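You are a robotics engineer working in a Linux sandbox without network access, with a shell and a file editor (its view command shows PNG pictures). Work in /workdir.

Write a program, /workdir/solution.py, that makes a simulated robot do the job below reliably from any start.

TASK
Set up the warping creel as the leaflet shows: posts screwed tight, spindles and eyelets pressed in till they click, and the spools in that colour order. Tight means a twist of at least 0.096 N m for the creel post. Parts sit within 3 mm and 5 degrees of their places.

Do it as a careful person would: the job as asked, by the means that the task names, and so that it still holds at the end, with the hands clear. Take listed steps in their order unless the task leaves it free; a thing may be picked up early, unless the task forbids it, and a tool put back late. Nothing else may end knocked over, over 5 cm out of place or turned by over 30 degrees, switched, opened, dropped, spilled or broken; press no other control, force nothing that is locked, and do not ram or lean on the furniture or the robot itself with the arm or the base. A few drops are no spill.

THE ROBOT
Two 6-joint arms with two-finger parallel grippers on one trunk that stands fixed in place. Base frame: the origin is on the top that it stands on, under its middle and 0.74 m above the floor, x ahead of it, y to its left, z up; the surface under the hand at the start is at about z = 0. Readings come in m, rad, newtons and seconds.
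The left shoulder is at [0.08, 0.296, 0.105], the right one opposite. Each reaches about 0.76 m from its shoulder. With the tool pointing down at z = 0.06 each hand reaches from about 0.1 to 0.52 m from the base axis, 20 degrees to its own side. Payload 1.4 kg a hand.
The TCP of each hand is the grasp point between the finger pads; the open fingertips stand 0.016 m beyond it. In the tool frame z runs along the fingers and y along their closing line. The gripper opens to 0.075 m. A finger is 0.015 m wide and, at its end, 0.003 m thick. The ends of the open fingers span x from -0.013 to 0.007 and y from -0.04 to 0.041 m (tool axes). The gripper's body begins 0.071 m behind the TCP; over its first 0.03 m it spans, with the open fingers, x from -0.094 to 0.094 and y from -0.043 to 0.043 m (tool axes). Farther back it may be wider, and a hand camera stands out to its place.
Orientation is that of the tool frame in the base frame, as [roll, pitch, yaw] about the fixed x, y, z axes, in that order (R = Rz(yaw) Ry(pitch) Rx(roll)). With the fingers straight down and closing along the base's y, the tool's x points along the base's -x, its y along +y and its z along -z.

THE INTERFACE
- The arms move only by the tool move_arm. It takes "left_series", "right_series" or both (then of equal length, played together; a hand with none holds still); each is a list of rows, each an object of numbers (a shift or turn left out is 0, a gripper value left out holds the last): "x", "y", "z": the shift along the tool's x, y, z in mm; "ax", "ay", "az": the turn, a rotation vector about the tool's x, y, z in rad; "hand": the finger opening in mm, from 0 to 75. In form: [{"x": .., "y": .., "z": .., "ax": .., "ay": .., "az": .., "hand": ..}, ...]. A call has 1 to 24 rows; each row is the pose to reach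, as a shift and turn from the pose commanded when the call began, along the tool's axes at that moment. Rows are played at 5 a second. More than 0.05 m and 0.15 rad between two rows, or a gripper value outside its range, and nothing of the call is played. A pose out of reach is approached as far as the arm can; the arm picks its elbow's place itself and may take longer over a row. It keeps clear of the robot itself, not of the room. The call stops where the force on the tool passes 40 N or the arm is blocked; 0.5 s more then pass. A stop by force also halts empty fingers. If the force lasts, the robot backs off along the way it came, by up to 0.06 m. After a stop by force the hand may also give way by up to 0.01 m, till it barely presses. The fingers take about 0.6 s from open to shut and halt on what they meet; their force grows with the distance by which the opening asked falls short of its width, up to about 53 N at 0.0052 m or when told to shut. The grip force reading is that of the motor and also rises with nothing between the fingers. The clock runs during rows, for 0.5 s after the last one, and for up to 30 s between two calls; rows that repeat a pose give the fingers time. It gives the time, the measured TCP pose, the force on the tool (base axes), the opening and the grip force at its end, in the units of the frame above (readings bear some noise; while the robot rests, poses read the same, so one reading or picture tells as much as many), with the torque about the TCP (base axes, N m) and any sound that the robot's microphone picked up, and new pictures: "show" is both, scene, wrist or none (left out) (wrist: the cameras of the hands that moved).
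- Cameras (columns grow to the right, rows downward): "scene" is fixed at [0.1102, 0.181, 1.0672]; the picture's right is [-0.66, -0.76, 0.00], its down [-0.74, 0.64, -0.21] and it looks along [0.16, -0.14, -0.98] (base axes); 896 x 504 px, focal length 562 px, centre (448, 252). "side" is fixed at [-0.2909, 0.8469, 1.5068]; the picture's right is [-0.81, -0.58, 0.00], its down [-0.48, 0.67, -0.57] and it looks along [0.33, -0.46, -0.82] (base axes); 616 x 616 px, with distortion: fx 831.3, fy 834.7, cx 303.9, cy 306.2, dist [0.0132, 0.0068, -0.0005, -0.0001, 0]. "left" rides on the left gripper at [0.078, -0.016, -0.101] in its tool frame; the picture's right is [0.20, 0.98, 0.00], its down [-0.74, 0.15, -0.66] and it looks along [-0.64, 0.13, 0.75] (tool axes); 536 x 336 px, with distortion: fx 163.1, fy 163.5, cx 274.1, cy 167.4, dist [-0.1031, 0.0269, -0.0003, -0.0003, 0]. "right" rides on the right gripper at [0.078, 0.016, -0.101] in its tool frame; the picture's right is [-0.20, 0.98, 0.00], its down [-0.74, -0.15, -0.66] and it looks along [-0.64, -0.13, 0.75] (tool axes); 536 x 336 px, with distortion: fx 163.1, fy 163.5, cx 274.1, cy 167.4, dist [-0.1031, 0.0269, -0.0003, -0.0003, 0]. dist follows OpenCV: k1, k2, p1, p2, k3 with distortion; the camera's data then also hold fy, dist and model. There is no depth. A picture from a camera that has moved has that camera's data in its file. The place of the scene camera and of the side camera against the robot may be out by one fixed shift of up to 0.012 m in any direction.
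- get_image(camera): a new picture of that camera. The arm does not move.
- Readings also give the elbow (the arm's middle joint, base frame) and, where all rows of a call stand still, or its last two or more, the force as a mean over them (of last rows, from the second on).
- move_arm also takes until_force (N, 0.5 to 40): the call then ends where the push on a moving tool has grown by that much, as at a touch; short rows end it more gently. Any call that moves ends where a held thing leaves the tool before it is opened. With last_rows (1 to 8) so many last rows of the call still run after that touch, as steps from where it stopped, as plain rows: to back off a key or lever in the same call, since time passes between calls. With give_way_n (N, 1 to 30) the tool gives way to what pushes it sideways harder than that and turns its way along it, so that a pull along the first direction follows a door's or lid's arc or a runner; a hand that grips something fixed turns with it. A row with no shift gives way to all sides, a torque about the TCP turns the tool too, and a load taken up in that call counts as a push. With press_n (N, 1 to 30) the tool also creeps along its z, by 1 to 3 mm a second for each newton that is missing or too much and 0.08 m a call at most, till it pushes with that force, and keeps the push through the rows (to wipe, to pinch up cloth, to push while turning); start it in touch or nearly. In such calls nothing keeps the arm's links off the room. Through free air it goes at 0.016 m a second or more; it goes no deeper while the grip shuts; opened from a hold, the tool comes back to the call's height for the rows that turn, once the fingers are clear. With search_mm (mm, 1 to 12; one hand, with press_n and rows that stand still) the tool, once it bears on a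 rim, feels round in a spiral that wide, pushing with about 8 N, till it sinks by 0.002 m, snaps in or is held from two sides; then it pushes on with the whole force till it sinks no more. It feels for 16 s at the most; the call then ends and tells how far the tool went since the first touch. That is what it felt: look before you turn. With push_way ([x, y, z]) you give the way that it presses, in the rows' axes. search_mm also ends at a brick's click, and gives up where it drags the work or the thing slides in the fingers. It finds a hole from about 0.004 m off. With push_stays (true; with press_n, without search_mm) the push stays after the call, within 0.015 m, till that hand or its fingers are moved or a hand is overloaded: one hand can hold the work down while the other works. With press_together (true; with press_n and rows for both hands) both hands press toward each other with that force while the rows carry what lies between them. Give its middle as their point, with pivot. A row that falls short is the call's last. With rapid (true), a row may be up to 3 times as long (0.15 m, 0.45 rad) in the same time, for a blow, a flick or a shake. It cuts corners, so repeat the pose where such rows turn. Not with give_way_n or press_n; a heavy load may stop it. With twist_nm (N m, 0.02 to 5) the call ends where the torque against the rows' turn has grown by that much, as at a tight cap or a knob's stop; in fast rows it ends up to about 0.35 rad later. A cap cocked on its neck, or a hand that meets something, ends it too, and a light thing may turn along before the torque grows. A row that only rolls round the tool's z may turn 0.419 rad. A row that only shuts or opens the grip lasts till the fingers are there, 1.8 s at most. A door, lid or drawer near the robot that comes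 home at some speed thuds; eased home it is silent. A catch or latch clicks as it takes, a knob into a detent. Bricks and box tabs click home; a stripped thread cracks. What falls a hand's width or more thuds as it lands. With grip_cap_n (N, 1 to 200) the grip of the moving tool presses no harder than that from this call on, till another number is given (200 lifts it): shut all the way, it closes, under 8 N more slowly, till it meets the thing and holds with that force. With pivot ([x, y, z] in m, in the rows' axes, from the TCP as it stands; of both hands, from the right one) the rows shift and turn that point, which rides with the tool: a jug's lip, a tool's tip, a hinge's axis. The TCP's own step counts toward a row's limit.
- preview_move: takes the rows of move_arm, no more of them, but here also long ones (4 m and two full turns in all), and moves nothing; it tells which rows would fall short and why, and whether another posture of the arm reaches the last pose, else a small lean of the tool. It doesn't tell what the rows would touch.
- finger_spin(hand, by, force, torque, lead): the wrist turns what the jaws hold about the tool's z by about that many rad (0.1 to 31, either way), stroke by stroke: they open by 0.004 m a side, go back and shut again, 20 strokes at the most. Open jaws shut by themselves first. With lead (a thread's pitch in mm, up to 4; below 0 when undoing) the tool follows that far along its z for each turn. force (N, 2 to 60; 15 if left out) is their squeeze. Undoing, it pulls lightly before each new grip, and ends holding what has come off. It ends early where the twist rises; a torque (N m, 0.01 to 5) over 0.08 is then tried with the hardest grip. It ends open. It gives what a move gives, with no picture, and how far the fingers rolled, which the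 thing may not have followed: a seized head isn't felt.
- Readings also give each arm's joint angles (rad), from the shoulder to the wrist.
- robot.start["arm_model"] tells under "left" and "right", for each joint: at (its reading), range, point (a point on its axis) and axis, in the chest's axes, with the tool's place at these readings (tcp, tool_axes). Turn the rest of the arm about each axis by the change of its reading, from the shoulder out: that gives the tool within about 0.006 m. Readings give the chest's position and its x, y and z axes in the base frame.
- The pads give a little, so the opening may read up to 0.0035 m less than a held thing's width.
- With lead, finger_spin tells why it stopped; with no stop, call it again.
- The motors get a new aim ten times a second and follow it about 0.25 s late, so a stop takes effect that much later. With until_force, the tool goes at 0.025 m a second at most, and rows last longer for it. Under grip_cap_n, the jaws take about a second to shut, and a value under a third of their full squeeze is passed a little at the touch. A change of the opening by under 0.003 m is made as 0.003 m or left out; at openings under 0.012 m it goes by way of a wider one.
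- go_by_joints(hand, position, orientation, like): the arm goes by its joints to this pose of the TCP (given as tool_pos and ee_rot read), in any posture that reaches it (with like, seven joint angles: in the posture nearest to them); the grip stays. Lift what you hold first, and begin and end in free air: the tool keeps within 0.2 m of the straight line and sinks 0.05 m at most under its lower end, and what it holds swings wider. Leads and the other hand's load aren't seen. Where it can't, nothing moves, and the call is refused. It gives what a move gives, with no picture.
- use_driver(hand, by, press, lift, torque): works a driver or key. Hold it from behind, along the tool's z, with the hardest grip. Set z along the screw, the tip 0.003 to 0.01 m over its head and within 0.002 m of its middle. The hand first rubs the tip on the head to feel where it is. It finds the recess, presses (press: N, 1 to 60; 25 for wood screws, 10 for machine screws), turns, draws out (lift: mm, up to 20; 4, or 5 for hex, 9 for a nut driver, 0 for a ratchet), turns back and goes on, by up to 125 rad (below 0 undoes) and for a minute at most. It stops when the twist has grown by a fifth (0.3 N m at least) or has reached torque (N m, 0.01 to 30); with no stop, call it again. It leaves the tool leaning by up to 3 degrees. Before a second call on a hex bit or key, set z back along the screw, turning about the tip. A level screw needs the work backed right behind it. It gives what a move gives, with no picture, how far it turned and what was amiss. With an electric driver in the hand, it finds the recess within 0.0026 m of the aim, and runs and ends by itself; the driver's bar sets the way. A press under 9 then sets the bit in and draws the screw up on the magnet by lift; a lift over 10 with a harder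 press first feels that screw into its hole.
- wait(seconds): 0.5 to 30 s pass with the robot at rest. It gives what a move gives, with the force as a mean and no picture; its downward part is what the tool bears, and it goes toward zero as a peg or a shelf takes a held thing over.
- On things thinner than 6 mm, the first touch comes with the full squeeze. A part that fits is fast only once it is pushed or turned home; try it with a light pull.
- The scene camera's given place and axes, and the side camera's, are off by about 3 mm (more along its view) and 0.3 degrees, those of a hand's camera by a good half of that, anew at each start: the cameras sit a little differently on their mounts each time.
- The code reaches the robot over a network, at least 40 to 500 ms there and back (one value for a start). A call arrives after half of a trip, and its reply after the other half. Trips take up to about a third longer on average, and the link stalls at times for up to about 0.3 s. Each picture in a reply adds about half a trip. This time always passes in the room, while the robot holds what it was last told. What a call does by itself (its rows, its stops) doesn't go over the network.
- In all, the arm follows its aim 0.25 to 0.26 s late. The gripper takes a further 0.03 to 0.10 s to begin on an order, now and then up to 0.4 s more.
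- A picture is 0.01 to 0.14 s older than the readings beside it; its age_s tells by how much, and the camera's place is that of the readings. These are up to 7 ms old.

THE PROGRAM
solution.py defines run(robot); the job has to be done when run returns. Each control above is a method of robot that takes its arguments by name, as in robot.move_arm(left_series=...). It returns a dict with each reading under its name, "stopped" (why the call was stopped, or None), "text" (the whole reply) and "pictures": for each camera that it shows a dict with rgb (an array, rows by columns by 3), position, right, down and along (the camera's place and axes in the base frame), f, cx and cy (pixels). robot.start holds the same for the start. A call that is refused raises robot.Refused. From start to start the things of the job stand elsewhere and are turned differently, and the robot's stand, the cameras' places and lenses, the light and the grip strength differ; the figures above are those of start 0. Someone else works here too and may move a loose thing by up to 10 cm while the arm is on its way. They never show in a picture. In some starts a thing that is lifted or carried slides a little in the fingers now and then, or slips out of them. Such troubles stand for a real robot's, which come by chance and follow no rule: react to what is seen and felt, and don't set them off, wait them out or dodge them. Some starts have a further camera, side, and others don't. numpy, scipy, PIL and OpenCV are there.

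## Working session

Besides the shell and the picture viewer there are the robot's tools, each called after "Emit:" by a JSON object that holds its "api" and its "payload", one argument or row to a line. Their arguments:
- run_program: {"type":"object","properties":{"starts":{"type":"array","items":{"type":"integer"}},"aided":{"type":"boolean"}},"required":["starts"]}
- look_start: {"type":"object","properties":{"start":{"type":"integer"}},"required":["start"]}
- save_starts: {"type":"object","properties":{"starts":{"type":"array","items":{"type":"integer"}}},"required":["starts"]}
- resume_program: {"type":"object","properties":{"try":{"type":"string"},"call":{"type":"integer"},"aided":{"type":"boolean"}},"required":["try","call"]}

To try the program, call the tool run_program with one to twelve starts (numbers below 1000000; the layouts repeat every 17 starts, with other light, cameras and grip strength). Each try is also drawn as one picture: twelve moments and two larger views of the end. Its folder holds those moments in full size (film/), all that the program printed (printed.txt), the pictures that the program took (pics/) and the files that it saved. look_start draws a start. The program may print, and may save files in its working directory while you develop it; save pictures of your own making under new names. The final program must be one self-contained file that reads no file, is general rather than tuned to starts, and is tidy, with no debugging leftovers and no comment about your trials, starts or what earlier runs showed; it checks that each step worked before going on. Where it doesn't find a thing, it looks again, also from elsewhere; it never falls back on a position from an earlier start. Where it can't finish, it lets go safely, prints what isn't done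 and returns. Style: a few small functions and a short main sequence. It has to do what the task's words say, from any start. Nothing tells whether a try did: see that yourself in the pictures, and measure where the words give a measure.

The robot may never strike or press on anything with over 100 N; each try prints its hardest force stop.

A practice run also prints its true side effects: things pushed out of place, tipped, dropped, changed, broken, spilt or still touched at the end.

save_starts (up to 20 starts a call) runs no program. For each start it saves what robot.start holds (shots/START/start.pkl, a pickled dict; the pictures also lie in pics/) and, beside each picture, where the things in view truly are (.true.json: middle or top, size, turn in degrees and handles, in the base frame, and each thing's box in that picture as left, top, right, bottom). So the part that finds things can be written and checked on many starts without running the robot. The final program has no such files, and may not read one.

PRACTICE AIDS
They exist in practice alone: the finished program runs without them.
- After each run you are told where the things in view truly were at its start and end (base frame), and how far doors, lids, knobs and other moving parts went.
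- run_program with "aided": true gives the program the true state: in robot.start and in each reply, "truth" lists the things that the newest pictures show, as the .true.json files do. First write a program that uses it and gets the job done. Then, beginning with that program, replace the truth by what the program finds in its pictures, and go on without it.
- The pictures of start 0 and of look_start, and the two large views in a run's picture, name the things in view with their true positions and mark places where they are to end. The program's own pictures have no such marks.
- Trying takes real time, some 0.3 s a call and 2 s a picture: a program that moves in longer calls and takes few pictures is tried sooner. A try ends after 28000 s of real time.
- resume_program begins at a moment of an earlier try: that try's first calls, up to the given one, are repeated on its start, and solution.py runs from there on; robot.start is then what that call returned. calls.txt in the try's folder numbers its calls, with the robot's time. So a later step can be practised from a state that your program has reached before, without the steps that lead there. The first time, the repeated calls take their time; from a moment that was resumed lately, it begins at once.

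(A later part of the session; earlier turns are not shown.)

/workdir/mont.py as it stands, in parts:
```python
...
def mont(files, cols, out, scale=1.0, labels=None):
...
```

View /workdir/v/m3.png

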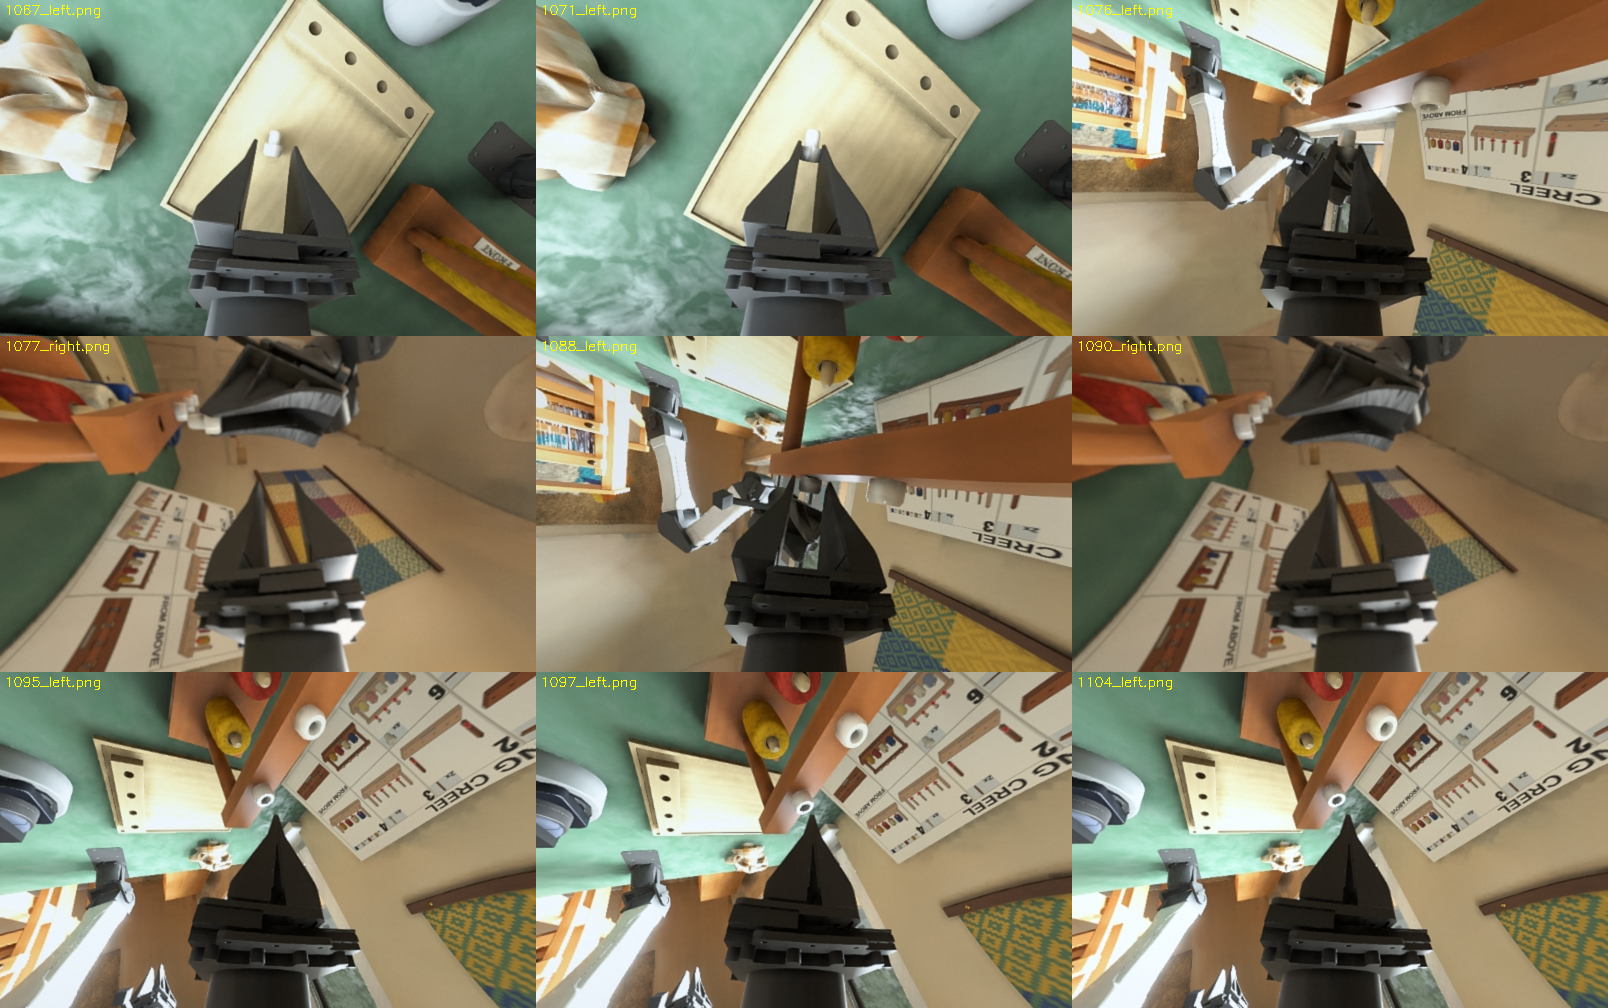

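View /workdir/runs/044_start129/film/08_1269s.png

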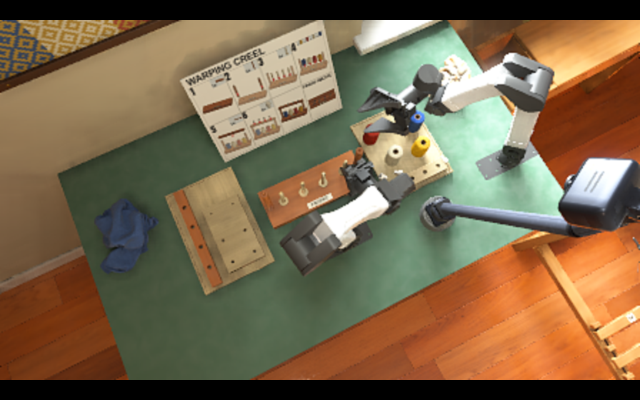

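```bash
cd /workdir && python -c "
import cv2
a=cv2.imread('runs/044_start129/pics/863_scene.png')
cv2.imwrite('v/c129.png',cv2.resize(a[130:340,320:580],None,fx=4,fy=4,interpolation=cv2.INTER_CUBIC))
"; python -m py_compile solution.py && echo ok; grep -nE "open\(|np\.load|imread|imwrite|truth" solution.py | head
```

```text
ok
```

View /workdir/v/c129.png

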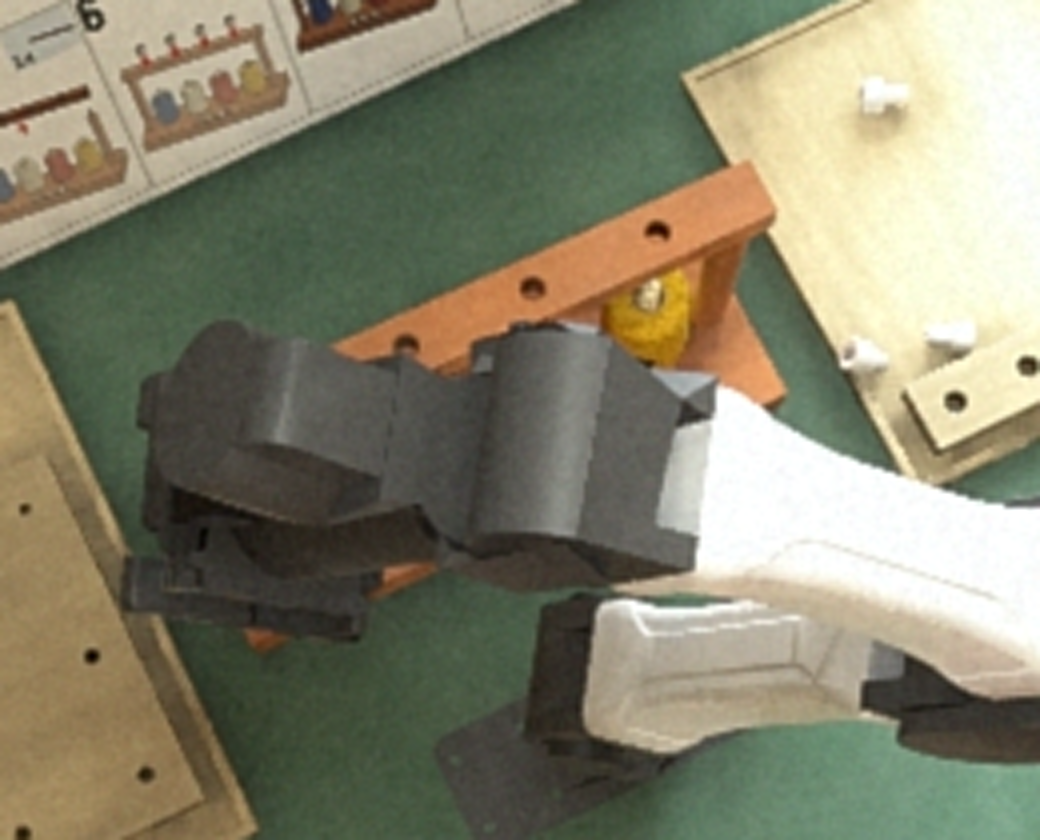

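```bash
cd /workdir && python -c "
import glob,mont,os
fs=sorted(glob.glob('runs/044_start129/pics/*_left.png'),key=lambda f:int(os.path.basename(f).split('_')[0]))
fs=[f for f in fs if 840<int(os.path.basename(f).split('_')[0])<1000]
fs=fs[::max(1,len(fs)//12)][:12]
mont.mont(fs,3,'v/m4.png',labels=[os.path.basename(f) for f in fs])
"
```

```text
(no output)
```

View /workdir/v/m4.png

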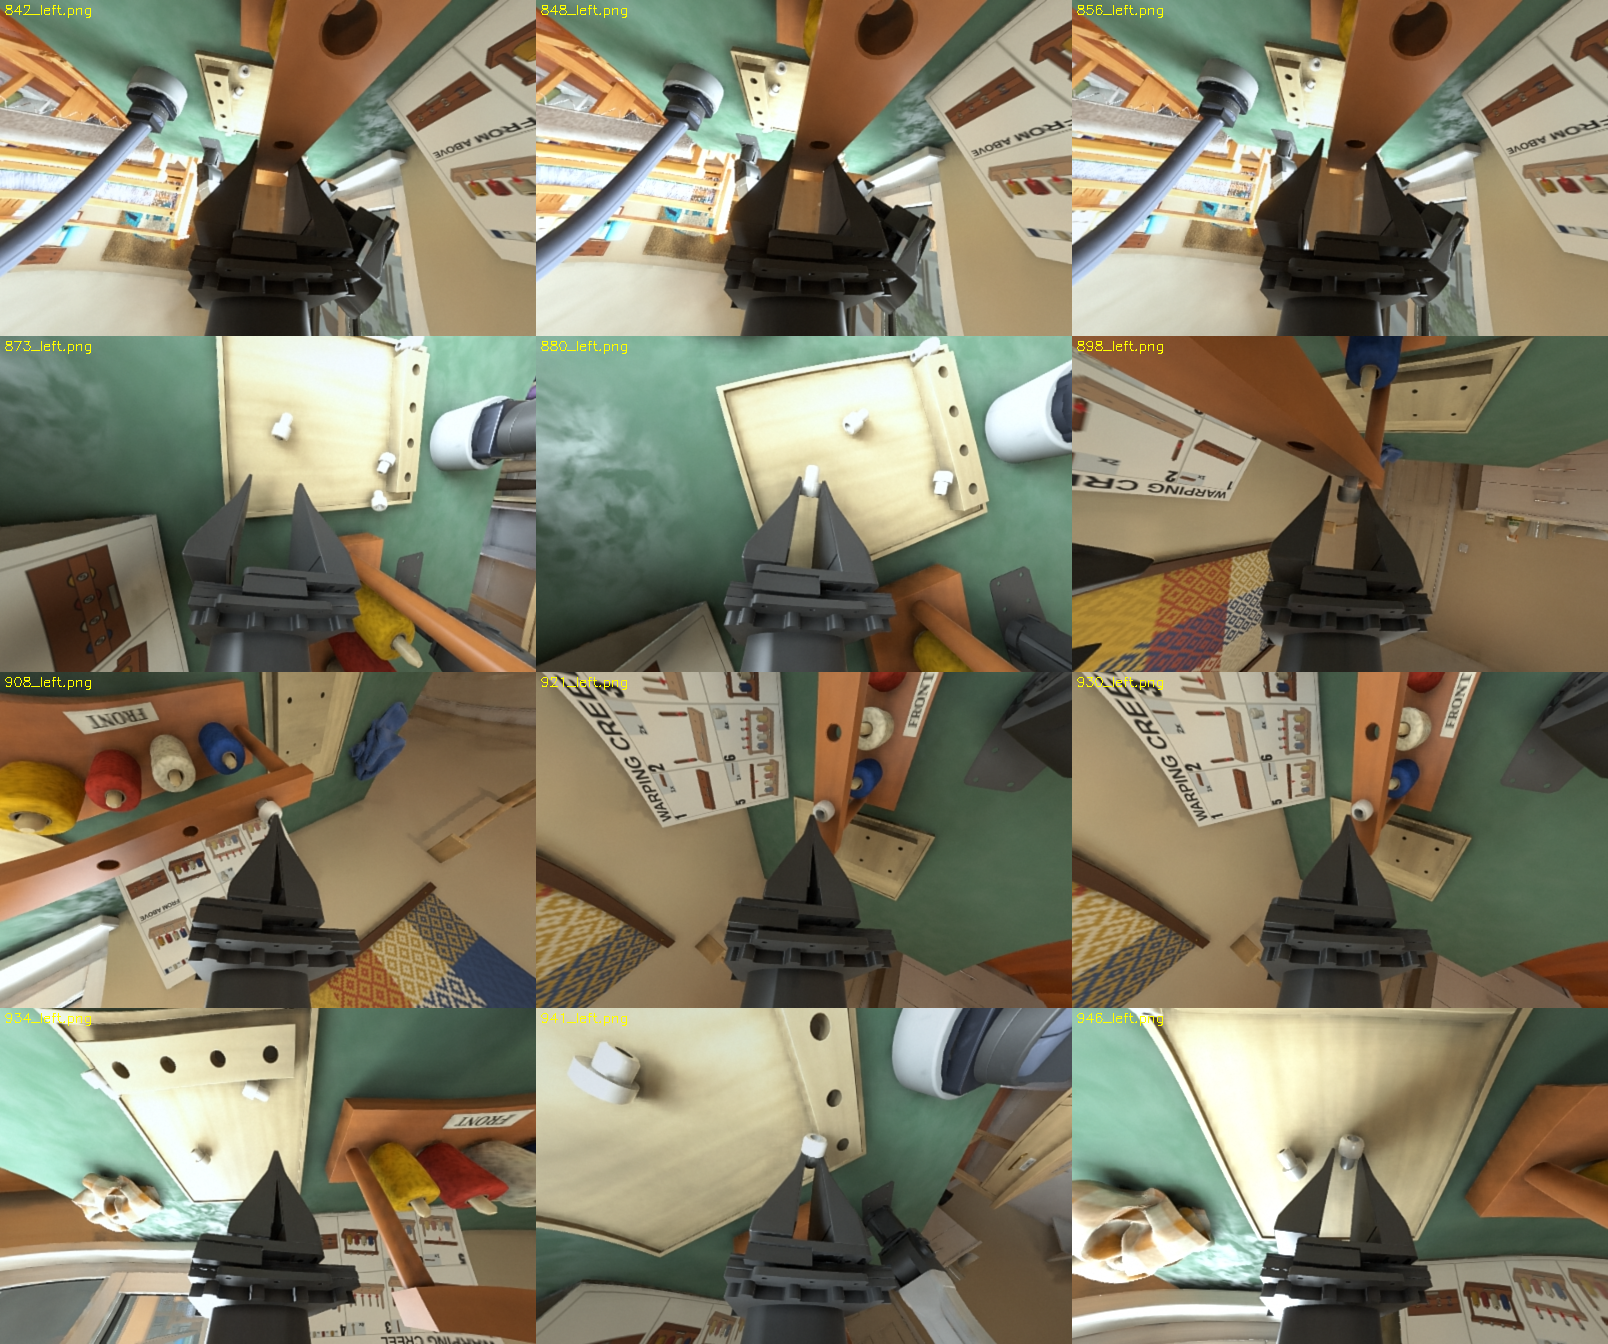

